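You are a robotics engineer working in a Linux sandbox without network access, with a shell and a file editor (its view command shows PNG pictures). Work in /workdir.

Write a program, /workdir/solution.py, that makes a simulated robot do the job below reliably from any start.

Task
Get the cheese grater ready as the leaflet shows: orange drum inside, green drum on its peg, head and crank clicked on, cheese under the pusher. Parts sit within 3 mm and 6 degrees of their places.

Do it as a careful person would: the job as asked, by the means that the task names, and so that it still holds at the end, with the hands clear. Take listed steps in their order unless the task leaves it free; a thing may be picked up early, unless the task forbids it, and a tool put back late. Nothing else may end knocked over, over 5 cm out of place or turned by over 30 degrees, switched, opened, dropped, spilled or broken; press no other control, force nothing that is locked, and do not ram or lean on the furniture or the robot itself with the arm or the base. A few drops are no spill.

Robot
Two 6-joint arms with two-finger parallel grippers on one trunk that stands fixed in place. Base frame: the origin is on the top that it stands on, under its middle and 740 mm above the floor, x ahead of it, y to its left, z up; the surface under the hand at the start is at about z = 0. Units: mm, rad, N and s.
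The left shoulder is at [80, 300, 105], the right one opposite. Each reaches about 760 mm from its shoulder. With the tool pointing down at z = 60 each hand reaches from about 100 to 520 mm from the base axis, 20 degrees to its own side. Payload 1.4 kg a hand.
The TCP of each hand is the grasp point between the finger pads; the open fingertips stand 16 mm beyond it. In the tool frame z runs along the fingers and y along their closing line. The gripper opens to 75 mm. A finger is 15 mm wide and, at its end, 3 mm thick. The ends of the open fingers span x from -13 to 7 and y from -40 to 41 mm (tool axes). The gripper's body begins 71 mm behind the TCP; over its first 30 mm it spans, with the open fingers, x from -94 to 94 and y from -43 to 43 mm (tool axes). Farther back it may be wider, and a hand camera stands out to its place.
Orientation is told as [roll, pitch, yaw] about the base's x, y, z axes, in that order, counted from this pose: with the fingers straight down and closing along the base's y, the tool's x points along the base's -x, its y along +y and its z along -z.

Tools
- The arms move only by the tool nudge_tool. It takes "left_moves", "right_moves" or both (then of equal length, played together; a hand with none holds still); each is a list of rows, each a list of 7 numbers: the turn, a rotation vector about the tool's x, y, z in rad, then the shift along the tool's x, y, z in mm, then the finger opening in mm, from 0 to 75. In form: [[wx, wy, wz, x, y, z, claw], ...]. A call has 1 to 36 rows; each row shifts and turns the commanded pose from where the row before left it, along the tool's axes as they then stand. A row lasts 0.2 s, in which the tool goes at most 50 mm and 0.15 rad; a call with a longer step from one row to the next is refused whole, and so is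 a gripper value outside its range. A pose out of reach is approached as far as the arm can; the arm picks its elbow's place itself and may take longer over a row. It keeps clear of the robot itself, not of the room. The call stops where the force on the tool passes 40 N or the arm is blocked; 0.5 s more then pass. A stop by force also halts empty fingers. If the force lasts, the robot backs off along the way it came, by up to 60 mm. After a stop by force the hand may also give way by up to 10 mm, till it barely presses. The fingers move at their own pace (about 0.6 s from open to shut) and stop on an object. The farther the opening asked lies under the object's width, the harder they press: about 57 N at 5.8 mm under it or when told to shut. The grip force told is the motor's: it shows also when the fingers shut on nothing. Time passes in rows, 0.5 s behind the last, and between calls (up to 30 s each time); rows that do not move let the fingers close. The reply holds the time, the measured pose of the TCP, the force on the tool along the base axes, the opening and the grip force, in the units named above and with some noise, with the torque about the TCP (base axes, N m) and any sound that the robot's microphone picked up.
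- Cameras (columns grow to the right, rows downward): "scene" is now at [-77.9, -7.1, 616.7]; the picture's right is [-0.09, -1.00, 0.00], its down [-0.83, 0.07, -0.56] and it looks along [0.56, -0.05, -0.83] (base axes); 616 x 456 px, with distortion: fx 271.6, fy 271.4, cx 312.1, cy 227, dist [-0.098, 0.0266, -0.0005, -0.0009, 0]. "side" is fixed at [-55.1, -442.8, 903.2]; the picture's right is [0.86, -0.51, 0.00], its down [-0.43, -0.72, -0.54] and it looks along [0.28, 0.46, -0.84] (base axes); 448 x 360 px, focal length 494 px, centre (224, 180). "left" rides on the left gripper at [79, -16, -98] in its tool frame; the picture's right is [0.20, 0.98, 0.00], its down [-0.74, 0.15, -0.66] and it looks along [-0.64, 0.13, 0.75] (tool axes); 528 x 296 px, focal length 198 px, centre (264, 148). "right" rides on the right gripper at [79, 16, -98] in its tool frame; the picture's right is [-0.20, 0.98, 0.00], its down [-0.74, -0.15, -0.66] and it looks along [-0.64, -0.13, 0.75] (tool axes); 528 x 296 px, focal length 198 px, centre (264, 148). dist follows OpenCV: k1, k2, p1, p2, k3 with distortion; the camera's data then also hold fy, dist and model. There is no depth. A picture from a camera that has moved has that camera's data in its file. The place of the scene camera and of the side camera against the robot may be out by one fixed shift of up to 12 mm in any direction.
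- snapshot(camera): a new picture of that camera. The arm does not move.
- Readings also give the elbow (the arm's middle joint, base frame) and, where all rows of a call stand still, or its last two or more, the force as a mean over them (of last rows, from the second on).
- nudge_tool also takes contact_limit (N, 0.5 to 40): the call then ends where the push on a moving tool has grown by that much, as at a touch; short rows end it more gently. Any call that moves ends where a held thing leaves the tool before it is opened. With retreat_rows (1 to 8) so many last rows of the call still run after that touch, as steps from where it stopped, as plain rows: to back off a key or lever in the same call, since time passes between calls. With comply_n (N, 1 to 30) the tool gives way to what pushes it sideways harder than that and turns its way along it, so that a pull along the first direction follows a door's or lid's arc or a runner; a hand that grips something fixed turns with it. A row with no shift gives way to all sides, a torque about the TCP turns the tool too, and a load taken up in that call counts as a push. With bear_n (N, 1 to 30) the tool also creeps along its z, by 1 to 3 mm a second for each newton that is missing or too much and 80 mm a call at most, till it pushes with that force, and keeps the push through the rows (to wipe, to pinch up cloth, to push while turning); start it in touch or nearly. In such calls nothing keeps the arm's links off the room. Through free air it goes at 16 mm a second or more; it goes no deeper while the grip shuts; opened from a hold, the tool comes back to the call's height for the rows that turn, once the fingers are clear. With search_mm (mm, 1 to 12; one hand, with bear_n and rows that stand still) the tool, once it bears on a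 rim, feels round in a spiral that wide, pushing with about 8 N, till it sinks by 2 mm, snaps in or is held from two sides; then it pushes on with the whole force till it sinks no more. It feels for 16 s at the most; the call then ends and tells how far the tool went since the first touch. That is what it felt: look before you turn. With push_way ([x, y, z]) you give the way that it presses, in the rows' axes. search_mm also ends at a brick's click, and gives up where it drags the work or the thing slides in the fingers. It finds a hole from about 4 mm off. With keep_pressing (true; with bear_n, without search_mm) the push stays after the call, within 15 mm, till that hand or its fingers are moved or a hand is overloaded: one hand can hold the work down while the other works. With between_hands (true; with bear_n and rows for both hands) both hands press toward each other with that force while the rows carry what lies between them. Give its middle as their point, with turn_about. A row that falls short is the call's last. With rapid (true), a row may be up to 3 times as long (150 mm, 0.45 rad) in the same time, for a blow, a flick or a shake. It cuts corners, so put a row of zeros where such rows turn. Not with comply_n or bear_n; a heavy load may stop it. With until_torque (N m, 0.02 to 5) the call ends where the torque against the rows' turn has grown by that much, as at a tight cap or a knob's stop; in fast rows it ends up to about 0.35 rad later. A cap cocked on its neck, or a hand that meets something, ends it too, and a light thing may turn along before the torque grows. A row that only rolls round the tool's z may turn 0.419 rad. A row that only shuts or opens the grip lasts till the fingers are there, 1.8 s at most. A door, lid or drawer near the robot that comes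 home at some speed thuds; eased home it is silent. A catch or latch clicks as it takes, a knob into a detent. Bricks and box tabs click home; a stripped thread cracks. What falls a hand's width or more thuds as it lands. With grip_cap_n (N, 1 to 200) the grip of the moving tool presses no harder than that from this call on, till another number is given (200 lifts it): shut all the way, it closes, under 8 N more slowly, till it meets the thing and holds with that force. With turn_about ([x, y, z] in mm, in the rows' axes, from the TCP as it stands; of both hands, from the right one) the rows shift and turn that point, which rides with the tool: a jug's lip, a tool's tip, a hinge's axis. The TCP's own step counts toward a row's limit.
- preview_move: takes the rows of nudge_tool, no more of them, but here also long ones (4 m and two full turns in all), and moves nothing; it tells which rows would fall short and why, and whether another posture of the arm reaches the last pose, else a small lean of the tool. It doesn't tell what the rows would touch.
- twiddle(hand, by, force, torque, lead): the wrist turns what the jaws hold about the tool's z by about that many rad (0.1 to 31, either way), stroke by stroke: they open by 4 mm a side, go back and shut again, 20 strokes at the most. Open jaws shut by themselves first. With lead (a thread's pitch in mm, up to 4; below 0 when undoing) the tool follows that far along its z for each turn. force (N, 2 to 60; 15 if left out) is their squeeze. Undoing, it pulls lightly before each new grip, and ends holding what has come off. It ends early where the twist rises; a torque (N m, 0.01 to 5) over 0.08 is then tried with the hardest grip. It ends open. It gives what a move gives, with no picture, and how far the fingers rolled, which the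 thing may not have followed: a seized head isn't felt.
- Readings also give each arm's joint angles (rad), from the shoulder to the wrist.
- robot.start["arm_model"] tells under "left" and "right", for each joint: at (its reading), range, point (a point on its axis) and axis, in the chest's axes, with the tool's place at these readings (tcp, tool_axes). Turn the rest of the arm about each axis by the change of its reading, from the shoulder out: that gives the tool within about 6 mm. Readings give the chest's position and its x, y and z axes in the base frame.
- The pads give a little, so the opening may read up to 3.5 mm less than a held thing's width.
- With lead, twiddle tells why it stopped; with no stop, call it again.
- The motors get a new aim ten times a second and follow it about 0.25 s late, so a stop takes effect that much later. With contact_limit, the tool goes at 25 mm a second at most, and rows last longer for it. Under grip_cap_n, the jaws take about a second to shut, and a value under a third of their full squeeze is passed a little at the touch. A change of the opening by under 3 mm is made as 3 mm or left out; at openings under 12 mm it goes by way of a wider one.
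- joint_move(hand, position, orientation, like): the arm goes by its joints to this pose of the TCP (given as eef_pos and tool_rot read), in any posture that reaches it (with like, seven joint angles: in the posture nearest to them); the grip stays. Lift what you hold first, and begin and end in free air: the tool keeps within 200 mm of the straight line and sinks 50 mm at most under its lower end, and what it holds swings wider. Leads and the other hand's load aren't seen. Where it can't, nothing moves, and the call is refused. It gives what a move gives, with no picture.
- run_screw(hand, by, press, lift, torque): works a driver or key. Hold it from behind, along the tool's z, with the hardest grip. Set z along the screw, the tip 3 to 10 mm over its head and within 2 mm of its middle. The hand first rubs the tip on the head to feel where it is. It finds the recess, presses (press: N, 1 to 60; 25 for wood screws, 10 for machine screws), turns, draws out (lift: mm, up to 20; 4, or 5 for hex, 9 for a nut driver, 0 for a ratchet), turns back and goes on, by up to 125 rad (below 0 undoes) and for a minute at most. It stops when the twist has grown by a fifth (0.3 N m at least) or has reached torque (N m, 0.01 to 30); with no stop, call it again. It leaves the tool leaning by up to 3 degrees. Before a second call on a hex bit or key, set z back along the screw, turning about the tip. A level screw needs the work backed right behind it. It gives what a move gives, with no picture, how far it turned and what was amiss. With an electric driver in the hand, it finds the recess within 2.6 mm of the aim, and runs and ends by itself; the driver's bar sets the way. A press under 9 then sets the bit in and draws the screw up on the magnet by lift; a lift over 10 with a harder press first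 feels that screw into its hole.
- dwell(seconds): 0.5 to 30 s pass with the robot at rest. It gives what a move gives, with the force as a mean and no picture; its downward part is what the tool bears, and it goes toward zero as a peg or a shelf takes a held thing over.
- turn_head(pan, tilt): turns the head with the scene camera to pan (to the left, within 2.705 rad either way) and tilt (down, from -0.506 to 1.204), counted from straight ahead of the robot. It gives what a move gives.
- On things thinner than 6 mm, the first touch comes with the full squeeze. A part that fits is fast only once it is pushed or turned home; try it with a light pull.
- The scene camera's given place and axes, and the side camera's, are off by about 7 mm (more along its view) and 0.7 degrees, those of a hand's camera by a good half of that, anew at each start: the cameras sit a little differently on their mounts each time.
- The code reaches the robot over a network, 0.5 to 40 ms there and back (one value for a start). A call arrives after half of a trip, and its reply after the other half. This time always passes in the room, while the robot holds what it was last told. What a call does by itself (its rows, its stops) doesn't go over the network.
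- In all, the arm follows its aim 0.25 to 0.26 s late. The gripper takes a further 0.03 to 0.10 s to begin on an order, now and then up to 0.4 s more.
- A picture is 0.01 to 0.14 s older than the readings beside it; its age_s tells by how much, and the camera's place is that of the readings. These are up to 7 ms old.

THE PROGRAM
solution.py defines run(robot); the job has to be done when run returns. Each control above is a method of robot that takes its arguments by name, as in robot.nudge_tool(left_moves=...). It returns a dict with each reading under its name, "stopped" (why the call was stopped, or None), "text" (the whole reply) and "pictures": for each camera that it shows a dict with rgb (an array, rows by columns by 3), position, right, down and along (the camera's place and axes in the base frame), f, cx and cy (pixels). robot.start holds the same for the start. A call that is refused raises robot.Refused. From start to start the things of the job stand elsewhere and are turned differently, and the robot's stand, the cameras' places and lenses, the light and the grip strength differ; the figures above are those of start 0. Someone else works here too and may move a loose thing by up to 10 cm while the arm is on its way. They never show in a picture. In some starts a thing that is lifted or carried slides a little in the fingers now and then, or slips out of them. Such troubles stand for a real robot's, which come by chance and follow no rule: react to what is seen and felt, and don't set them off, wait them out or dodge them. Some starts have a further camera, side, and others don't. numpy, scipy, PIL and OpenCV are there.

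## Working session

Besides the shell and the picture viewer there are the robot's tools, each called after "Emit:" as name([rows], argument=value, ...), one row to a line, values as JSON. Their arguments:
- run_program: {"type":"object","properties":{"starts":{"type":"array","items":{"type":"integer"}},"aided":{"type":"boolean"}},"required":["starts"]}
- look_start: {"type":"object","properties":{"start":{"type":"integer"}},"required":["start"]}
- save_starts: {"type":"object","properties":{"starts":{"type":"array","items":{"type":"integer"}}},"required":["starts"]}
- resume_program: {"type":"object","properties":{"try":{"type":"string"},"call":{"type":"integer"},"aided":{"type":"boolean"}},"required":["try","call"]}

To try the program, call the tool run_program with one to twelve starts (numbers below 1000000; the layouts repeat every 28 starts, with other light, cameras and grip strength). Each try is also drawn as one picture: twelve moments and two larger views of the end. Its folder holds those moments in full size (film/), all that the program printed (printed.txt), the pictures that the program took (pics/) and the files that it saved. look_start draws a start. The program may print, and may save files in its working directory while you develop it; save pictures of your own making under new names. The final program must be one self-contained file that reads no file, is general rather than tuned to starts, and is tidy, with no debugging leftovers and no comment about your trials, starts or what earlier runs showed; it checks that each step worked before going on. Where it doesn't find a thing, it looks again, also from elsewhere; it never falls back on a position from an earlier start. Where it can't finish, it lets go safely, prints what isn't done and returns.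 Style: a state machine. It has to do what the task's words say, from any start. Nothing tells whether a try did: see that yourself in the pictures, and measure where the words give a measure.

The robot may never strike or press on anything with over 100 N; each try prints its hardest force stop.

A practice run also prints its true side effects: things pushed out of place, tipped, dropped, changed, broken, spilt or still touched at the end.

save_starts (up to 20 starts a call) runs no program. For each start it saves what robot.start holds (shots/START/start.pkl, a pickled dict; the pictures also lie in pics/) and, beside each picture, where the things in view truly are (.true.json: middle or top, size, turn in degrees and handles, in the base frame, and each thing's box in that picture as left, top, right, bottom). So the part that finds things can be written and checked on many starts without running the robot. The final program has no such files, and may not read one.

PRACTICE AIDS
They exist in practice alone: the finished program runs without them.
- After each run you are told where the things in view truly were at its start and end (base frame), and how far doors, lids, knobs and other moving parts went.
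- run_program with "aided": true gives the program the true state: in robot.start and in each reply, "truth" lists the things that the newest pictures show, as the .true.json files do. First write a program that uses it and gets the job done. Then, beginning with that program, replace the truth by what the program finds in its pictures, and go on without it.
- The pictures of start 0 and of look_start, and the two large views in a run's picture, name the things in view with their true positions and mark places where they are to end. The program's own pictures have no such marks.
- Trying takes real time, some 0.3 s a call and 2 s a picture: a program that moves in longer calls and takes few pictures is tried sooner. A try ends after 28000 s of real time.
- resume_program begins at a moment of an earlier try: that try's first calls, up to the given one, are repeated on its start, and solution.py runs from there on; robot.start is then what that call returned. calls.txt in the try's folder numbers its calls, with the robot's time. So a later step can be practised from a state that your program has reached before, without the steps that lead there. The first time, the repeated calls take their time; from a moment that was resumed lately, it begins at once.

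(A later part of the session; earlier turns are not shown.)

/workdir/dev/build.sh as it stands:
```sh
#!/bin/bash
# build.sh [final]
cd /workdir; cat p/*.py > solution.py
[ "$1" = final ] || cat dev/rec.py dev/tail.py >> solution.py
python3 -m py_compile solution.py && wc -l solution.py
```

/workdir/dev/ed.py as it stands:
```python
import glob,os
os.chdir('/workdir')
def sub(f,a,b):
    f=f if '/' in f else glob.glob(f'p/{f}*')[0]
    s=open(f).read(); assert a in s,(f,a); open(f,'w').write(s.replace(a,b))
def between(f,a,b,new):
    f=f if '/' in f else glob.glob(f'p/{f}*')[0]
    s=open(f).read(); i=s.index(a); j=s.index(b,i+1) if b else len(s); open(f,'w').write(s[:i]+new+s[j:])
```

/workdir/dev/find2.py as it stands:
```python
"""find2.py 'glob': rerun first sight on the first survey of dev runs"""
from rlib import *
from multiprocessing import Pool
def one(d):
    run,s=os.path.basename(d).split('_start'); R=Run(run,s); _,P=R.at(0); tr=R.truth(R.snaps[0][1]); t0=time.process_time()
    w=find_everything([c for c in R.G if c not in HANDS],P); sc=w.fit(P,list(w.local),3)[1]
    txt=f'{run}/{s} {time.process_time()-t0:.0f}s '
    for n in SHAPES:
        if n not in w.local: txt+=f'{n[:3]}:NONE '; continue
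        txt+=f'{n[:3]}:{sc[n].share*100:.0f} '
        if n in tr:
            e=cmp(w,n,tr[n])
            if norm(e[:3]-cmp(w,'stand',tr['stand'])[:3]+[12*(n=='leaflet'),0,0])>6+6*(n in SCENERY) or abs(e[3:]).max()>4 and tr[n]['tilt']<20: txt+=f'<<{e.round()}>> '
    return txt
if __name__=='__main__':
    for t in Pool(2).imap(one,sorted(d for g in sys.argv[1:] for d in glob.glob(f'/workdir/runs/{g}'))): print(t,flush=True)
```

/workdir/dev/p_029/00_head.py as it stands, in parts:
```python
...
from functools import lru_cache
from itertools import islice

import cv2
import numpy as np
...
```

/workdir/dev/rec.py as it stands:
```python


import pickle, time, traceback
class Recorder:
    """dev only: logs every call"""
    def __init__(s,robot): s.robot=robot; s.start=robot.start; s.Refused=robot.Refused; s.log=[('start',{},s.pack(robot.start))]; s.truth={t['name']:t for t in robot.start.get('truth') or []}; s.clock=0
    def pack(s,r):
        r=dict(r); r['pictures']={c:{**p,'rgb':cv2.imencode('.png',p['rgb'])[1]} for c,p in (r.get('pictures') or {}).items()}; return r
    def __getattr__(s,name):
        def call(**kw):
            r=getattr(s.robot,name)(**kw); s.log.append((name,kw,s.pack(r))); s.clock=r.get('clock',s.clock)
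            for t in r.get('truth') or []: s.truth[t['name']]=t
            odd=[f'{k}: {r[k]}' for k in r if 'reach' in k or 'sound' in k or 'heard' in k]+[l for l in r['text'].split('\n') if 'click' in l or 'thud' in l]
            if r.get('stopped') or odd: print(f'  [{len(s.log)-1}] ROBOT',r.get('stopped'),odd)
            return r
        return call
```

```bash
cd /workdir/dev; python3 - <<'E'
from ed import *
sub('00','from itertools import islice\n','from itertools import islice\nfrom operator import attrgetter\n')
E
OMP_NUM_THREADS=1 timeout 570 python3 find2.py '029_*' '028_*'
```

```text
028/29 27s sta:83 gre:77 boa:88 ora:72 hea:87 che:85 lea:72 cup:84 cra:83 pus:76 
028/30 25s sta:83 gre:79 boa:85 ora:71 hea:87 che:73 lea:78 cup:84 cra:82 pus:74 
028/31 32s sta:82 gre:80 boa:90 ora:73 hea:89 che:92 lea:71 cup:86 cra:89 pus:78 
028/34 27s sta:82 gre:80 boa:86 ora:79 hea:86 che:92 lea:77 cup:88 cra:84 pus:79 
028/37 26s sta:79 gre:79 boa:88 ora:66 hea:88 che:93 lea:72 cup:83 cra:85 pus:85 
028/39 24s sta:85 gre:80 boa:87 ora:78 hea:88 che:90 lea:80 cup:86 cra:88 pus:78 
028/40 24s sta:85 gre:77 boa:87 ora:72 hea:87 che:94 lea:76 cup:85 cra:87 pus:85 
028/42 22s sta:85 gre:77 boa:86 ora:67 hea:87 che:83 lea:78 cup:82 cra:85 pus:79 
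028/43 30s sta:81 gre:78 boa:90 ora:70 hea:87 che:95 lea:72 cup:83 cra:82 pus:78 
028/45 18s sta:87 gre:79 boa:88 ora:76 hea:89 che:94 lea:81 cup:85 cra:84 pus:88 
028/47 26s sta:84 gre:79 boa:86 ora:74 hea:80 che:92 lea:73 cup:80 cra:85 pus:70 
028/48 22s sta:81 gre:79 boa:92 ora:73 hea:88 che:89 lea:77 cup:85 cra:85 pus:83 
029/44 26s sta:82 gre:71 boa:88 ora:71 hea:85 che:95 lea:75 cup:84 cra:74 pus:79 
029/46 24s sta:82 gre:78 boa:86 ora:71 hea:87 che:92 lea:73 cup:85 cra:82 pus:72 
029/49 24s sta:84 gre:75 boa:87 ora:64 hea:83 che:93 lea:76 cup:82 cra:82 pus:74 
029/50 24s sta:83 gre:81 boa:86 ora:71 hea:86 che:95 lea:76 cup:83 cra:86 pus:78 
029/52 26s sta:83 gre:78 boa:87 ora:74 hea:84 che:91 lea:79 cup:88 cra:84 pus:78 
029/53 22s sta:81 gre:78 boa:89 ora:64 hea:86 che:95 lea:78 cup:85 cra:85 pus:78 
029/54 22s sta:86 gre:77 boa:87 ora:75 hea:81 che:89 lea:79 cup:85 cra:82 pus:91 
029/56 25s sta:88 gre:77 boa:90 ora:73 hea:82 che:91 lea:76 cup:82 cra:78 pus:79 
029/61 24s sta:81 gre:80 boa:87 ora:71 hea:83 che:96 lea:77 cup:83 cra:83 pus:78 
029/63 24s sta:82 gre:80 boa:88 ora:75 hea:85 che:88 lea:75 cup:84 cra:82 pus:72 
029/64 25s sta:84 gre:78 boa:84 ora:76 hea:86 che:88 lea:76 cup:87 cra:83 pus:77 
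029/65 24s sta:80 gre:77 boa:89 ora:57 hea:82 che:88 lea:72 cup:78 cra:82 pus:76 
```

```bash
cd /workdir; grep -n MOST_TROUBLES dev/*.py dev/build.sh; sed -i 's/MOST_TROUBLES *= *6/MOST_TROUBLES=11/' dev/tail*.py; grep -n MOST_TROUBLES dev/*.py; bash dev/build.sh; cp -r p dev/p_030; cd dev; (OMP_NUM_THREADS=1 nohup python3 fake2.py 100 150 > /tmp/fake2.out 2>&1 &)
```

```text
dev/e8.py:13:sub('dev/tail.py','MOST_TROUBLES=4','MOST_TROUBLES=6')
dev/fake.py:38:    plib.MOST_TROUBLES=0; plib.MOST_MOVES=20
dev/sol_023.py:1854:MOST_TROUBLES, MOST_MOVES = 14, 45
dev/sol_023.py:1878:                state = self.recover if self.troubles < MOST_TROUBLES + 3 else self.report
dev/sol_023.py:1987:        return self.survey if self.troubles < MOST_TROUBLES else self.finish
dev/sol_023.py:2024:MOST_TROUBLES=6
dev/tail.py:8:MOST_TROUBLES=6
dev/e8.py:13:sub('dev/tail.py','MOST_TROUBLES=4','MOST_TROUBLES=6')
dev/fake.py:38:    plib.MOST_TROUBLES=0; plib.MOST_MOVES=20
dev/sol_023.py:1854:MOST_TROUBLES, MOST_MOVES = 14, 45
dev/sol_023.py:1878:                state = self.recover if self.troubles < MOST_TROUBLES + 3 else self.report
dev/sol_023.py:1987:        return self.survey if self.troubles < MOST_TROUBLES else self.finish
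dev/sol_023.py:2024:MOST_TROUBLES=6
dev/tail.py:8:MOST_TROUBLES=11
2275 solution.py
```

Emit:
run_program(starts=[57,58,59,60,62,68,73,77,79,84,91,93], aided=true)

```text
start 57: the program ran to its end; ended at 870 s after 509 calls; force stops 0; side effects: none; picture: runs/030_start57/film.png
truly, at the start (base frame, mm): grater stand middle [220.0, 24.0, 64.0], turned 105.0 degrees; catch cup middle [401.0, 155.0, 41.0], turned 55.0 degrees; coarse drum middle [196.0, 387.0, 73.0], turned -73.0 degrees; fine drum middle [417.0, 39.0, 73.0], turned 0.0 degrees; cheddar cube middle [175.0, -226.0, 24.0], turned -67.0 degrees; food pusher middle [390.0, 395.0, 44.0], turned -21.0 degrees; grater head middle [224.0, 229.0, 83.0], turned -47.0 degrees; grater crank middle [453.0, -266.0, 35.0], turned 79.0 degrees; short beech board middle [326.0, 48.0, 6.0], turned -88.0 degrees; cheese grater leaflet middle [615.0, 40.0, 133.0], turned -89.0 degrees; long beech board middle [305.0, 75.0, -154.0], turned -90.0 degrees; green napkin middle [423.0, -660.0, 17.0], its own corners [[508.0, -719.0, 3.0], [439.0, -671.0, 1.0], [324.0, -587.0, 1.0], [425.0, -709.0, 40.0]], 19% lying open; red napkin middle [179.0, -669.0, 19.0], its own corners [[229.0, -734.0, 1.0], [243.0, -616.0, 2.0], [156.0, -545.0, 1.0], [120.0, -793.0, 1.0]], 32% lying open
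truly, at the end (base frame, mm): grater stand middle [314.0, -49.0, 66.0], turned -102.0 degrees; catch cup middle [290.0, 5.0, 59.0], turned 20.0 degrees; coarse drum middle [272.0, -75.0, 155.0], turned 168.0 degrees; fine drum middle [357.0, -95.0, 91.0], turned -22.0 degrees; cheddar cube middle [270.0, -79.0, 200.0], turned -11.0 degrees; food pusher middle [272.0, -82.0, 250.0], turned -102.0 degrees; grater head middle [272.0, -74.0, 168.0], turned -102.0 degrees; grater crank middle [258.0, -142.0, 124.0], turned -8.0 degrees; short beech board middle [326.0, 48.0, 6.0], turned -88.0 degrees; red napkin middle [179.0, -669.0, 19.0], its own corners [[229.0, -734.0, 1.0], [243.0, -616.0, 2.0], [156.0, -545.0, 1.0], [120.0, -793.0, 1.0]], 32% lying open
take: stopped in row 8 (right hand): the held thing left the tool; the commanded pose is now the measured one
The grater is ready.
calls 510 clock 870 cpu 137

start 58: the program ran to its end; ended at 943 s after 569 calls; force stops 0; side effects: none; picture: runs/030_start58/film.png
truly, at the start (base frame, mm): grater stand middle [264.0, -143.0, 66.0], turned 115.0 degrees; catch cup middle [398.0, 42.0, 41.0], turned -93.0 degrees; coarse drum middle [209.0, 187.0, 73.0], turned 77.0 degrees; fine drum middle [404.0, -335.0, 73.0], turned 35.0 degrees; cheddar cube middle [335.0, -485.0, 30.0], turned 85.0 degrees; food pusher middle [135.0, 46.0, 21.0], turned -83.0 degrees; grater head middle [294.0, 78.0, 83.0], turned -58.0 degrees; grater crank middle [239.0, -331.0, 35.0], turned 90.0 degrees; short beech board middle [319.0, -145.0, 6.0], turned -93.0 degrees; cheese grater leaflet middle [596.0, -154.0, 133.0], turned -90.0 degrees
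truly, at the end (base frame, mm): grater stand middle [305.0, 3.0, 66.0], turned -102.0 degrees; catch cup middle [281.0, 58.0, 59.0], turned -122.0 degrees; coarse drum middle [264.0, -24.0, 155.0], turned -12.0 degrees; fine drum middle [349.0, -43.0, 91.0], turned 85.0 degrees; cheddar cube middle [264.0, -30.0, 200.0], turned 167.0 degrees; food pusher middle [263.0, -32.0, 250.0], turned 77.0 degrees; grater head middle [264.0, -23.0, 168.0], turned -102.0 degrees; grater crank middle [250.0, -91.0, 123.0], turned 25.0 degrees; short beech board middle [319.0, -145.0, 6.0], turned -93.0 degrees
fit: stopped in row 9 (right hand): the held thing left the tool; the commanded pose is now the measured one
The grater is ready.
calls 570 clock 943 cpu 136

start 59: the program ran to its end; ended at 787 s after 485 calls; force stops 0; side effects: none; picture: runs/030_start59/film.png
truly, at the start (base frame, mm): grater stand middle [213.0, -110.0, 64.0], turned 13.0 degrees; catch cup middle [390.0, 63.0, 41.0], turned -91.0 degrees; coarse drum middle [221.0, 231.0, 73.0], turned 161.0 degrees; fine drum middle [353.0, -297.0, 73.0], turned 94.0 degrees; cheddar cube middle [217.0, -353.0, 30.0], turned -90.0 degrees; food pusher middle [428.0, 158.0, 44.0], turned 177.0 degrees; grater head middle [234.0, 84.0, 83.0], turned -14.0 degrees; grater crank middle [239.0, -458.0, 35.0], turned 0.0 degrees; short beech board middle [316.0, -125.0, 6.0], turned -91.0 degrees; cheese grater leaflet middle [593.0, -135.0, 133.0], turned -93.0 degrees
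truly, at the end (base frame, mm): grater stand middle [324.0, -4.0, 66.0], turned -103.0 degrees; catch cup middle [300.0, 50.0, 59.0], turned -123.0 degrees; fine drum middle [368.0, -49.0, 91.0], turned 124.0 degrees; cheddar cube middle [281.0, -37.0, 200.0], turned 172.0 degrees; food pusher middle [279.0, -36.0, 250.0], turned 78.0 degrees; grater head middle [282.0, -29.0, 168.0], turned -102.0 degrees; grater crank middle [267.0, -98.0, 123.0], turned 99.0 degrees; short beech board middle [316.0, -126.0, 6.0], turned -91.0 degrees
The grater is ready.
calls 486 clock 787 cpu 135

start 60: the program ran to its end; ended at 723 s after 432 calls; force stops 0; side effects: none; picture: runs/030_start60/film.png
truly, at the start (base frame, mm): grater stand middle [181.0, -105.0, 63.0], turned 106.0 degrees; catch cup middle [399.0, 62.0, 41.0], turned 98.0 degrees; coarse drum middle [256.0, 217.0, 73.0], turned -72.0 degrees; fine drum middle [352.0, -311.0, 73.0], turned 144.0 degrees; cheddar cube middle [354.0, -470.0, 30.0], turned 16.0 degrees; food pusher middle [435.0, 225.0, 44.0], turned 169.0 degrees; grater head middle [218.0, 73.0, 83.0], turned -90.0 degrees; grater crank middle [272.0, -464.0, 35.0], turned -81.0 degrees; short beech board middle [329.0, -123.0, 6.0], turned -88.0 degrees; cheese grater leaflet middle [604.0, -139.0, 133.0], turned -92.0 degrees
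truly, at the end (base frame, mm): grater stand middle [311.0, 29.0, 66.0], turned -102.0 degrees; catch cup middle [288.0, 84.0, 59.0], turned 105.0 degrees; fine drum middle [357.0, -17.0, 91.0], turned -170.0 degrees; cheddar cube middle [271.0, -2.0, 200.0], turned 79.0 degrees; food pusher middle [271.0, -3.0, 250.0], turned 79.0 degrees; grater head middle [270.0, 4.0, 168.0], turned -101.0 degrees; grater crank middle [256.0, -65.0, 124.0], turned 170.0 degrees; short beech board middle [329.0, -123.0, 6.0], turned -88.0 degrees
The grater is ready.
calls 433 clock 723 cpu 117

start 62: the program ran to its end; ended at 883 s after 516 calls; force stops 0; side effects: none; picture: runs/030_start62/film.png
truly, at the start (base frame, mm): grater stand middle [206.0, -90.0, 64.0], turned 96.0 degrees; catch cup middle [410.0, -7.0, 41.0], turned -157.0 degrees; coarse drum middle [107.0, 161.0, 27.0], turned -104.0 degrees; fine drum middle [360.0, -187.0, 73.0], turned -90.0 degrees; cheddar cube middle [340.0, -359.0, 30.0], turned -12.0 degrees; food pusher middle [438.0, 323.0, 44.0], turned 123.0 degrees; grater head middle [288.0, 119.0, 83.0], turned 150.0 degrees; grater crank middle [269.0, -330.0, 35.0], turned -61.0 degrees; cheese grater leaflet middle [606.0, -120.0, 133.0], turned -88.0 degrees; short beech board middle [335.0, -25.0, 6.0], turned -90.0 degrees
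truly, at the end (base frame, mm): grater stand middle [317.0, 7.0, 66.0], turned -102.0 degrees; catch cup middle [292.0, 61.0, 59.0], turned -141.0 degrees; coarse drum middle [275.0, -21.0, 156.0], turned 171.0 degrees; fine drum middle [362.0, -38.0, 91.0], turned -76.0 degrees; cheddar cube middle [275.0, -29.0, 200.0], turned 169.0 degrees; food pusher middle [275.0, -28.0, 250.0], turned 79.0 degrees; grater head middle [275.0, -19.0, 168.0], turned -101.0 degrees; grater crank middle [263.0, -88.0, 123.0], turned 23.0 degrees; short beech board middle [335.0, -25.0, 6.0], turned -90.0 degrees
take: the cheese is not where it was
The grater is ready.
calls 517 clock 883 cpu 136

start 68: the program ran to its end; ended at 934 s after 530 calls; force stops 0; side effects: none; picture: runs/030_start68/film.png
truly, at the start (base frame, mm): grater stand middle [191.0, -60.0, 63.0], turned 173.0 degrees; catch cup middle [418.0, 66.0, 41.0], turned -24.0 degrees; coarse drum middle [222.0, 372.0, 73.0], turned 162.0 degrees; fine drum middle [442.0, -139.0, 73.0], turned -10.0 degrees; cheddar cube middle [406.0, -269.0, 30.0], turned -151.0 degrees; food pusher middle [410.0, 485.0, 21.0], turned 163.0 degrees; grater head middle [302.0, 115.0, 83.0], turned 5.0 degrees; grater crank middle [243.0, -220.0, 35.0], turned -178.0 degrees; short beech board middle [335.0, 75.0, 6.0], turned -90.0 degrees; cheese grater leaflet middle [595.0, 34.0, 133.0], turned -89.0 degrees; green napkin middle [424.0, -660.0, 17.0], its own corners [[508.0, -719.0, 3.0], [439.0, -671.0, 1.0], [324.0, -587.0, 1.0], [425.0, -709.0, 40.0]], 19% lying open; red napkin middle [179.0, -669.0, 19.0], its own corners [[229.0, -734.0, 1.0], [243.0, -616.0, 2.0], [156.0, -545.0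, 1.0], [120.0, -793.0, 1.0]], 32% lying open
truly, at the end (base frame, mm): grater stand middle [316.0, -29.0, 66.0], turned -103.0 degrees; catch cup middle [292.0, 26.0, 59.0], turned -51.0 degrees; coarse drum middle [274.0, -55.0, 155.0], turned -13.0 degrees; fine drum middle [361.0, -74.0, 91.0], turned 5.0 degrees; cheddar cube middle [275.0, -59.0, 200.0], turned -103.0 degrees; food pusher middle [274.0, -60.0, 250.0], turned 77.0 degrees; grater head middle [275.0, -53.0, 168.0], turned -103.0 degrees; grater crank middle [260.0, -122.0, 124.0], turned -14.0 degrees; short beech board middle [335.0, 75.0, 6.0], turned -90.0 degrees; red napkin middle [179.0, -669.0, 19.0], its own corners [[229.0, -734.0, 1.0], [243.0, -616.0, 2.0], [156.0, -545.0, 1.0], [120.0, -793.0, 1.0]], 32% lying open
take: stopped in row 7 (right hand): the held thing left the tool; the commanded pose is now the measured one
The grater is ready.
calls 531 clock 934 cpu 144

start 73: the program ran to its end; ended at 1108 s after 556 calls; force stops 0; side effects: none; picture: runs/030_start73/film.png
truly, at the start (base frame, mm): grater stand middle [315.0, -25.0, 66.0], turned -90.0 degrees; catch cup middle [399.0, 151.0, 41.0], turned -45.0 degrees; coarse drum middle [228.0, 295.0, 73.0], turned 103.0 degrees; fine drum middle [396.0, -187.0, 73.0], turned 6.0 degrees; cheddar cube middle [434.0, -300.0, 30.0], turned 165.0 degrees; food pusher middle [139.0, 144.0, 24.0], turned 42.0 degrees; grater head middle [275.0, 172.0, 83.0], turned -90.0 degrees; grater crank middle [252.0, -297.0, 35.0], turned 12.0 degrees; cheese grater leaflet middle [612.0, 99.0, 133.0], turned -89.0 degrees; short beech board middle [335.0, -25.0, 6.0], turned -90.0 degrees
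truly, at the end (base frame, mm): grater stand middle [315.0, -25.0, 66.0], turned -90.0 degrees; catch cup middle [281.0, 23.0, 59.0], turned -111.0 degrees; coarse drum middle [387.0, 547.0, 28.0], turned 62.0 degrees; fine drum middle [369.0, -60.0, 91.0], turned 36.0 degrees; cheddar cube middle [434.0, -300.0, 30.0], turned 165.0 degrees; food pusher middle [139.0, 144.0, 24.0], turned 42.0 degrees; grater head middle [280.0, -58.0, 168.0], turned -89.0 degrees; grater crank middle [252.0, -297.0, 35.0], turned 12.0 degrees; short beech board middle [335.0, -25.0, 6.0], turned -90.0 degrees
take: stopped in row 8 (left hand): the held thing left the tool; the commanded pose is now the measured one
choose: no way to grip and place the orange drum
choose: no way to grip and place the orange drum
choose: no way to grip and place the orange drum
choose: no way to grip and place the orange drum
choose: no way to grip and place the orange drum
choose: no way to grip and place the orange drum
choose: no way to grip and place the orange drum
choose: no way to grip and place the orange drum
choose: no way to grip and place the orange drum
choose: no way to grip and place the orange drum
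Not done: orange drum, crank, cheese, pusher
calls 557 clock 1108 cpu 141

start 77: the program ran to its end; ended at 785 s after 466 calls; force stops 0; side effects: none; picture: runs/030_start77/film.png
truly, at the start (base frame, mm): grater stand middle [259.0, -15.0, 66.0], turned 121.0 degrees; catch cup middle [402.0, 169.0, 41.0], turned -93.0 degrees; coarse drum middle [177.0, 409.0, 28.0], turned -145.0 degrees; fine drum middle [410.0, -230.0, 73.0], turned -149.0 degrees; cheddar cube middle [439.0, -312.0, 30.0], turned -25.0 degrees; food pusher middle [363.0, 293.0, 44.0], turned -33.0 degrees; grater head middle [467.0, 288.0, 83.0], turned 124.0 degrees; grater crank middle [336.0, -317.0, 35.0], turned 31.0 degrees; short beech board middle [323.0, -17.0, 6.0], turned -93.0 degrees; cheese grater leaflet middle [596.0, -41.0, 133.0], turned -90.0 degrees
truly, at the end (base frame, mm): grater stand middle [308.0, -2.0, 66.0], turned -103.0 degrees; catch cup middle [285.0, 52.0, 59.0], turned -146.0 degrees; coarse drum middle [267.0, -28.0, 155.0], turned -14.0 degrees; fine drum middle [351.0, -48.0, 91.0], turned -134.0 degrees; cheddar cube middle [264.0, -33.0, 200.0], turned 76.0 degrees; food pusher middle [266.0, -34.0, 250.0], turned -104.0 degrees; grater head middle [267.0, -27.0, 168.0], turned -104.0 degrees; grater crank middle [250.0, -95.0, 123.0], turned 21.0 degrees; short beech board middle [323.0, -17.0, 6.0], turned -93.0 degrees
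take: the cup is not where it was
The grater is ready.
calls 467 clock 785 cpu 117

start 79: the program ran to its end; ended at 969 s after 555 calls; force stops 0; side effects: none; picture: runs/030_start79/film.png
truly, at the start (base frame, mm): grater stand middle [239.0, -129.0, 66.0], turned 165.0 degrees; catch cup middle [351.0, 60.0, 41.0], turned 75.0 degrees; coarse drum middle [242.0, 214.0, 73.0], turned -56.0 degrees; fine drum middle [421.0, -116.0, 73.0], turned 104.0 degrees; cheddar cube middle [453.0, -385.0, 30.0], turned 86.0 degrees; food pusher middle [359.0, 185.0, 44.0], turned -120.0 degrees; grater head middle [244.0, 84.0, 83.0], turned 100.0 degrees; grater crank middle [239.0, -305.0, 35.0], turned 18.0 degrees; short beech board middle [327.0, -114.0, 6.0], turned -90.0 degrees; cheese grater leaflet middle [604.0, -177.0, 133.0], turned -88.0 degrees
truly, at the end (base frame, mm): grater stand middle [295.0, 30.0, 66.0], turned -94.0 degrees; catch cup middle [264.0, 81.0, 59.0], turned 85.0 degrees; coarse drum middle [258.0, -1.0, 155.0], turned 176.0 degrees; fine drum middle [345.0, -9.0, 91.0], turned 119.0 degrees; cheddar cube middle [259.0, -5.0, 200.0], turned 176.0 degrees; food pusher middle [259.0, -8.0, 250.0], turned -94.0 degrees; grater head middle [258.0, 0.0, 168.0], turned -94.0 degrees; grater crank middle [253.0, -70.0, 124.0], turned 150.0 degrees; short beech board middle [327.0, -114.0, 6.0], turned -90.0 degrees; cheese grater leaflet middle [604.0, -177.0, 133.0], turned -88.0 degrees
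set_aside: stopped in row 6 (right hand): the held thing left the tool; the commanded pose is now the measured one
take: stopped in row 7 (right hand): the held thing left the tool; the commanded pose is now the measured one
The grater is ready.
calls 556 clock 969 cpu 147

start 84: the program ran to its end; ended at 794 s after 491 calls; force stops 0; side effects: none; picture: runs/030_start84/film.png
truly, at the start (base frame, mm): grater stand middle [312.0, -101.0, 66.0], turned -89.0 degrees; catch cup middle [372.0, 94.0, 41.0], turned -171.0 degrees; coarse drum middle [111.0, 163.0, 28.0], turned -92.0 degrees; fine drum middle [411.0, -242.0, 73.0], turned -91.0 degrees; cheddar cube middle [153.0, -139.0, 18.0], turned -12.0 degrees; food pusher middle [365.0, 246.0, 44.0], turned 110.0 degrees; grater head middle [270.0, 95.0, 83.0], turned -89.0 degrees; grater crank middle [204.0, -303.0, 35.0], turned -27.0 degrees; short beech board middle [332.0, -101.0, 6.0], turned -89.0 degrees; cheese grater leaflet middle [613.0, -153.0, 133.0], turned -88.0 degrees
truly, at the end (base frame, mm): grater stand middle [310.0, -80.0, 66.0], turned -95.0 degrees; catch cup middle [280.0, -29.0, 59.0], turned 175.0 degrees; coarse drum middle [272.0, -110.0, 155.0], turned 175.0 degrees; fine drum middle [360.0, -119.0, 91.0], turned -61.0 degrees; cheddar cube middle [270.0, -118.0, 200.0], turned -177.0 degrees; food pusher middle [270.0, -118.0, 250.0], turned 84.0 degrees; grater head middle [272.0, -110.0, 168.0], turned -96.0 degrees; grater crank middle [265.0, -178.0, 123.0], turned 76.0 degrees; short beech board middle [332.0, -101.0, 6.0], turned -89.0 degrees
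take: the cheese is not where it was
The grater is ready.
calls 492 clock 794 cpu 121

start 91: the program ran to its end; ended at 1128 s after 648 calls; force stops 0; side effects: none; picture: runs/030_start91/film.png
truly, at the start (base frame, mm): grater stand middle [152.0, -135.0, 63.0], turned 3.0 degrees; catch cup middle [372.0, -53.0, 41.0], turned -13.0 degrees; coarse drum middle [158.0, 209.0, 73.0], turned 91.0 degrees; fine drum middle [355.0, -192.0, 73.0], turned 54.0 degrees; cheddar cube middle [250.0, -264.0, 30.0], turned 33.0 degrees; food pusher middle [246.0, 46.0, 44.0], turned 3.0 degrees; grater head middle [152.0, 113.0, 83.0], turned 73.0 degrees; grater crank middle [160.0, -384.0, 35.0], turned 19.0 degrees; short beech board middle [279.0, -89.0, 6.0], turned -88.0 degrees; cheese grater leaflet middle [567.0, -84.0, 133.0], turned -89.0 degrees
truly, at the end (base frame, mm): grater stand middle [285.0, -26.0, 66.0], turned -103.0 degrees; catch cup middle [262.0, 28.0, 59.0], turned -12.0 degrees; coarse drum middle [243.0, -52.0, 155.0], turned -21.0 degrees; fine drum middle [329.0, -72.0, 91.0], turned 69.0 degrees; cheddar cube middle [243.0, -58.0, 200.0], turned 74.0 degrees; food pusher middle [243.0, -57.0, 250.0], turned -104.0 degrees; grater head middle [243.0, -51.0, 168.0], turned -105.0 degrees; grater crank middle [225.0, -119.0, 124.0], turned -176.0 degrees; short beech board middle [279.0, -89.0, 6.0], turned -88.0 degrees
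set_aside: a pose is out of the right arm's reach
fit: stopped in row 6 (right hand): the held thing left the tool; the commanded pose is now the measured one
set_aside: stopped in row 10 (right hand): the held thing left the tool; the commanded pose is now the measured one
The grater is ready.
calls 649 clock 1128 cpu 154

start 93: the program ran to its end; ended at 2119 s after 2132 calls; force stops 0; side effects: grater cheese is still touched; picture: runs/030_start93/film.png
truly, at the start (base frame, mm): grater stand middle [204.0, -89.0, 64.0], turned -4.0 degrees; catch cup middle [401.0, 147.0, 41.0], turned -90.0 degrees; coarse drum middle [324.0, 402.0, 28.0], turned 171.0 degrees; fine drum middle [373.0, -205.0, 73.0], turned -26.0 degrees; cheddar cube middle [413.0, -322.0, 30.0], turned 63.0 degrees; food pusher middle [145.0, 270.0, 21.0], turned -153.0 degrees; grater head middle [271.0, 154.0, 83.0], turned -90.0 degrees; grater crank middle [257.0, -363.0, 35.0], turned -118.0 degrees; short beech board middle [331.0, -43.0, 6.0], turned -90.0 degrees; cheese grater leaflet middle [589.0, 21.0, 133.0], turned -92.0 degrees
truly, at the end (base frame, mm): grater stand middle [317.0, -28.0, 66.0], turned -104.0 degrees; catch cup middle [295.0, 27.0, 59.0], turned -155.0 degrees; coarse drum middle [275.0, -52.0, 155.0], turned -14.0 degrees; fine drum middle [360.0, -75.0, 91.0], turned -12.0 degrees; cheddar cube middle [277.0, -47.0, 256.0], turned 167.0 degrees; food pusher middle [145.0, 270.0, 21.0], turned -153.0 degrees; grater head middle [275.0, -50.0, 168.0], turned -104.0 degrees; grater crank middle [256.0, -119.0, 125.0], turned -173.0 degrees; short beech board middle [331.0, -42.0, 6.0], turned -90.0 degrees; cheese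 grater leaflet middle [589.0, 21.0, 133.0], turned -92.0 degrees
fit: the head does not go home
fit: the cheese does not go home
fit: the cheese does not go home
fit: the cheese does not go home
fit: the cheese does not go home
fit: the cheese does not go home
fit: the cheese does not go home
fit: the cheese does not go home
fit: the cheese does not go home
fit: the cheese does not go home
fit: the cheese does not go home
fit: the cheese does not go home
fit: the cheese does not go home
fit: the cheese does not go home
Not done: cheese, pusher
calls 2133 clock 2119 cpu 320
```

```bash
cd /workdir; cat /tmp/fake2.out | tail -30 | cut -c1-200; grep -n "^[A-Z]\|^!!" runs/030_start93/trace.txt | cut -c1-230 | head -90
```

```text
121: 9 55s [206, 2051] sta~R5 cupL0 greR0 hea~R5 heaR1 ora~L8 oraL2 cra~R10 craR7 cheR1 *pusR0 The grater is ready.
122: 10 51s [195, 1884] hea~L0 *sta~R3 cupL0 greR0 heaL2 ora~L6 oraL1 craR6 cheR3 pusL0 The grater is ready.
123: 11 59s [212, 2083] hea~L1 cup~R0 sta~R3 cupR0 greR0 heaL1 ora~R7 oraL2 craR4 cheR1 *pusL2 The grater is ready.
124: 12 44s [185, 1847] gre~R0 sta~R1 cupL0 greR0 heaL2 *oraL5 craR4 cheR0 pusL1 The grater is ready.
125: 13 107s [213, 2155] cup~R0 sta~R2 cupR0 greR0 *heaL2 ora~R8 oraL3 craR5 che~R7 cheR1 pusL1 The grater is ready.
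126: 14 94s [185, 1868] sta~R4 cupL0 greR0 heaR3 *ora~L6 oraL2 craR4 cheR0 pusL0 The grater is ready.
127: 15 70s [183, 1818] sta~R1 cupL0 greR0 heaR4 ora~L6 oraL2 *craR2 cheR1 pusL2 The grater is ready.
128: 16 142s [212, 2156] hea~R1 cup~R0 sta~R2 cupR0 greR0 heaR1 *ora~R9 oraL4 craR4 cheR0 pusL1 The grater is ready.
129: 17 89s [194, 1915] cupL0 greR0 heaL1 ora~R7 oraL1 cra~R9 craR7 *cheR2 pus~L7 pusL3 The grater is ready.
130: 18 77s [194, 1965] cup~R0 sta~R2 cupR0 greR0 heaL1 *ora~L8 oraL2 craR4 cheR1 pusL1 The grater is ready.
131: 19 40s [92, 957] ora~R0 cup~L0 sta~R2 cupL0 greR0 choose: no way to grip and place the head
Not done: head, orange drum, crank, cheese, pusher
132: 20 60s [183, 1792] sta~R2 cupL0 greR0 heaL2 *ora~L6 oraL1 craR4 cheR0 pusL0 The grater is ready.
133: 21 44s [192, 1908] sta~R1 cupL0 greR0 heaL2 ora~L7 oraL2 craR7 *cheR1 pus~L4 pusL0 The grater is ready.
134: 22 64s [208, 2021] che~R0 sta~L3 cupL0 greR0 heaL1 *ora~L5 oraL2 craR2 cheR0 pus~L3 pusR0 The grater is ready.
135: 23 68s [206, 2005] sta~R2 cupR0 greR0 heaR1 ora~R8 ora~R5 oraL1 craR6 cheR3 *pus~L4 pusL0 The grater is ready.
136: 24 91s [247, 2465] cup~R0 pus~L1 sta~R6 cupR0 greR0 hea~R5 heaR1 *ora~R10 ora~L8 oraL2 cra~R9 craR7 cheR2 pusL4 The grater is ready.
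137: 25 43s [195, 1944] hea~R0 sta~R2 cupL0 greR0 heaR1 ora~L6 oraL2 *craR4 cheR2 pusL3 The grater is ready.
138: 26 81s [195, 1953] sta~R2 cupR0 greR0 heaR1 *ora~L5 oraL2 cra~R10 craR8 cheR1 pusL0 The grater is ready.
139: 27 104s [212, 2177] hea~L1 cup~R0 sta~R3 cupR0 greR0 heaL1 ora~R7 oraL3 *craR6 cheR0 pusL1 The grater is ready.
140: 0 67s [194, 1936] *cup~R0 sta~R4 cupR0 greR0 heaL1 ora~L6 oraL2 craR5 cheR1 pusL1 The grater is ready.
141: 1 43s [218, 2100] gre~R0 sta~R8 *cupL0 greR0 hea~L6 heaL1 ora~L5 oraL2 craR2 cheR1 pus~L13 pusL1 The grater is ready.
142: 2 50s [241, 2346] hea~L1 cup~R0 sta~R2 cupR0 greR0 hea~L5 heaR1 ora~L9 oraL4 cra~R9 craR7 cheR0 *pus~L11 pusL1 The grater is ready.
143: 3 49s [194, 1916] sta~R0 cupL0 greR0 *hea~L10 heaL3 ora~R8 oraL1 craR3 cheR0 pusL4 The grater is ready.
144: 4 62s [214, 2076] cup~R0 sta~R2 cupR0 greR0 hea~L9 hea~L5 heaL1 *ora~L9 oraL1 craR7 cheR0 pusL1 The grater is ready.
145: 5 47s [196, 1936] hea~L1 sta~R2 cupL0 greR0 heaL1 ora~R9 oraL4 craR4 cheR1 *pusL1 The grater is ready.
146: 6 52s [210, 2101] hea~L1 sta~R2 *cupL0 greR0 heaL1 ora~R10 ora~R6 oraL1 craR6 cheR0 pusL0 The grater is ready.
147: 7 27s [193, 1846] hea~L1 sta~R4 *cupL0 greR0 heaL1 oraL2 craR7 cheR2 pus~L33 pusL2 The grater is ready.
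148: 8 37s [211, 2150] *hea~R1 cup~R0 sta~R1 cupR0 greR0 heaR1 ora~R6 oraL2 craR3 cheR1 pusL1 The grater is ready.
149: 9 41s [210, 2120] gre~R0 sta~R5 cupL0 greR0 heaL2 *ora~L5 oraL2 cra~R9 craR7 cheR2 pusL1 The grater is ready.
1:RISE [0] t=0 cpu=0
2:SURVEY [1] t=2 cpu=0
14:CHOOSE [33] t=76 cpu=28
15:TAKE [33] t=76 cpu=30 stand right seated=False cost 0.9 w51 at(40.1 -35.3 78.0) z(0.0 -0.0 -1.0)->(0.0 0.0 -1.0) (203.3 -82.8 10.4)->(310.0 -26.0 12.0)
22:SET_ASIDE [45] t=118 cpu=31
26:RELEASE [52] t=129 cpu=32
30:CHOOSE [58] t=135 cpu=32
31:TAKE [58] t=135 cpu=34 cup left seated=True cost 0.2 w4 at(42.1 -1.6 50.7) z(0.2 0.1 -1.0)->(0.3 -0.1 -1.0) (397.5 155.1 12.4)->(289.3 31.1 31.8)
38:FIT [70] t=158 cpu=36
48:RELEASE [84] t=176 cpu=38
52:CHOOSE [90] t=182 cpu=39
53:TAKE [90] t=182 cpu=40 green drum right seated=True cost 0.1 w54 at(-2.1 0.0 81.6) z(0.3 0.1 -0.9)->(0.3 0.2 -0.9) (370.0 -197.6 12.9)->(357.2 -71.0 31.3)
60:FIT [103] t=202 cpu=42
91:RELEASE [148] t=238 cpu=50
95:CHOOSE [154] t=244 cpu=50
96:TAKE [154] t=244 cpu=51 head right seated=True cost 1.1 w45 at(8.5 0.0 121.5) z(-0.0 0.6 -0.8)->(0.1 0.6 -0.8) (267.8 162.2 13.1)->(272.4 -47.4 98.9)
103:FIT [167] t=263 cpu=52
171:!! fit: the head does not go home
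172:RECOVER [266] t=341 cpu=71
173:SET_ASIDE [268] t=344 cpu=71
176:RELEASE [274] t=357 cpu=72
180:CHOOSE [280] t=362 cpu=73
181:TAKE [280] t=362 cpu=73 head left seated=True cost 1.3 w51 at(7.2 -1.5 121.3) z(0.8 0.0 -0.6)->(0.7 -0.2 -0.6) (266.5 164.4 13.7)->(272.6 -47.0 99.1)
187:FIT [290] t=380 cpu=75
224:!!   [332] ROBOT None ['heard: snap']
228:RELEASE [335] t=466 cpu=81
232:CHOOSE [341] t=472 cpu=82
233:TAKE [341] t=472 cpu=83 orange drum left seated=True cost 1.5 w58 at(-6.3 0.0 -1.9) z(0.1 0.6 -0.8)->(0.1 -0.6 -0.8) (310.4 350.2 30.6)->(284.6 9.7 157.6)
239:FIT [351] t=489 cpu=85
265:RELEASE [392] t=553 cpu=99
269:CHOOSE [398] t=558 cpu=100
270:TAKE [398] t=558 cpu=100 crank right seated=True cost 3.9 w26 at(-1.6 -0.9 20.3) z(0.0 -0.2 -1.0)->(0.3 0.9 -0.2) (270.3 -329.2 12.4)->(262.2 -94.1 157.5)
277:FIT [411] t=580 cpu=101
320:!!   [460] ROBOT None ['heard: snap']
325:RELEASE [463] t=644 cpu=112
333:CHOOSE [476] t=658 cpu=113
334:TAKE [476] t=658 cpu=113 cheese right seated=True cost 0.4 w36 at(-7.7 0.0 37.4) z(0.7 -0.4 -0.6)->(0.2 0.7 -0.7) (412.7 -314.8 12.9)->(271.0 -51.8 183.9)
341:FIT [488] t=677 cpu=114
409:!! fit: the cheese does not go home
410:RECOVER [582] t=747 cpu=129
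411:SET_ASIDE [584] t=750 cpu=129
414:RELEASE [590] t=764 cpu=130
418:CHOOSE [596] t=770 cpu=130
419:TAKE [596] t=770 cpu=130 cheese right seated=True cost 3.4 w36 at(-7.7 0.0 37.4) z(0.7 -0.4 -0.6)->(0.2 0.7 -0.7) (415.3 -316.9 13.0)->(271.4 -50.4 183.5)
426:FIT [608] t=782 cpu=131
494:!! fit: the cheese does not go home
495:RECOVER [702] t=850 cpu=144
496:SET_ASIDE [704] t=853 cpu=144
499:RELEASE [710] t=867 cpu=145
503:CHOOSE [716] t=873 cpu=146
504:TAKE [716] t=873 cpu=146 cheese right seated=False cost 3.4 w36 at(-1.7 0.0 40.8) z(0.2 -0.1 -1.0)->(0.2 0.0 -1.0) (417.9 -316.3 13.0)->(395.0 -255.0 12.0)
511:SET_ASIDE [728] t=887 cpu=147
514:RELEASE [733] t=893 cpu=147
518:CHOOSE [739] t=898 cpu=147
519:TAKE [739] t=898 cpu=148 cheese right seated=True cost 0.3 w36 at(-7.7 0.0 37.4) z(0.8 -0.0 -0.6)->(0.2 0.7 -0.7) (396.6 -253.2 12.9)->(271.8 -50.1 183.1)
526:FIT [751] t=913 cpu=149
594:!! fit: the cheese does not go home
595:RECOVER [845] t=980 cpu=161
596:SET_ASIDE [847] t=983 cpu=162
599:RELEASE [853] t=997 cpu=162
603:CHOOSE [859] t=1003 cpu=163
604:TAKE [859] t=1003 cpu=163 cheese right seated=True cost 3.3 w36 at(-7.7 0.0 37.4) z(0.8 -0.0 -0.6)->(0.2 0.7 -0.7) (399.6 -252.5 13.3)->(271.5 -49.6 183.2)
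610:FIT [868] t=1013 cpu=164
678:!! fit: the cheese does not go home
679:RECOVER [962] t=1080 cpu=177
680:SET_ASIDE [964] t=1084 cpu=177
683:RELEASE [970] t=1097 cpu=178
687:CHOOSE [976] t=1103 cpu=178
688:TAKE [976] t=1103 cpu=178 cheese right seated=False cost 3.4 w36 at(-1.7 0.0 40.8) z(0.2 -0.0 -1.0)->(0.2 0.0 -1.0) (401.2 -252.0 13.2)->(395.0 -255.0 12.0)
695:SET_ASIDE [987] t=1117 cpu=179
698:RELEASE [992] t=1122 cpu=180
702:CHOOSE [998] t=1127 cpu=180
703:TAKE [998] t=1127 cpu=180 cheese right seated=True cost 0.3 w36 at(-7.7 0.0 37.4) z(0.8 -0.0 -0.6)->(0.2 0.7 -0.7) (396.8 -254.8 12.6)->(271.6 -49.9 183.1)
710:FIT [1009] t=1141 cpu=181
778:!! fit: the cheese does not go home
779:RECOVER [1103] t=1208 cpu=194
780:SET_ASIDE [1105] t=1211 cpu=194
783:RELEASE [1111] t=1225 cpu=195
787:CHOOSE [1117] t=1231 cpu=196
788:TAKE [1117] t=1231 cpu=196 cheese right seated=True cost 3.3 w36 at(-7.7 0.0 37.4) z(0.8 -0.0 -0.6)->(0.2 0.7 -0.7) (399.9 -254.6 13.2)->(271.2 -49.7 183.2)
793:FIT [1124] t=1240 cpu=196
861:!! fit: the cheese does not go home
862:RECOVER [1218] t=1307 cpu=209
863:SET_ASIDE [1220] t=1310 cpu=209
866:RELEASE [1226] t=1324 cpu=210
870:CHOOSE [1232] t=1330 cpu=211
871:TAKE [1232] t=1330 cpu=211 cheese right seated=False cost 3.4 w36 at(-1.7 0.0 40.8) z(0.2 -0.0 -1.0)->(0.2 0.0 -1.0) (401.8 -254.2 13.2)->(395.0 -255.0 12.0)
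877:SET_ASIDE [1241] t=1342 cpu=212
880:RELEASE [1246] t=1347 cpu=212
884:CHOOSE [1252] t=1353 cpu=213
```

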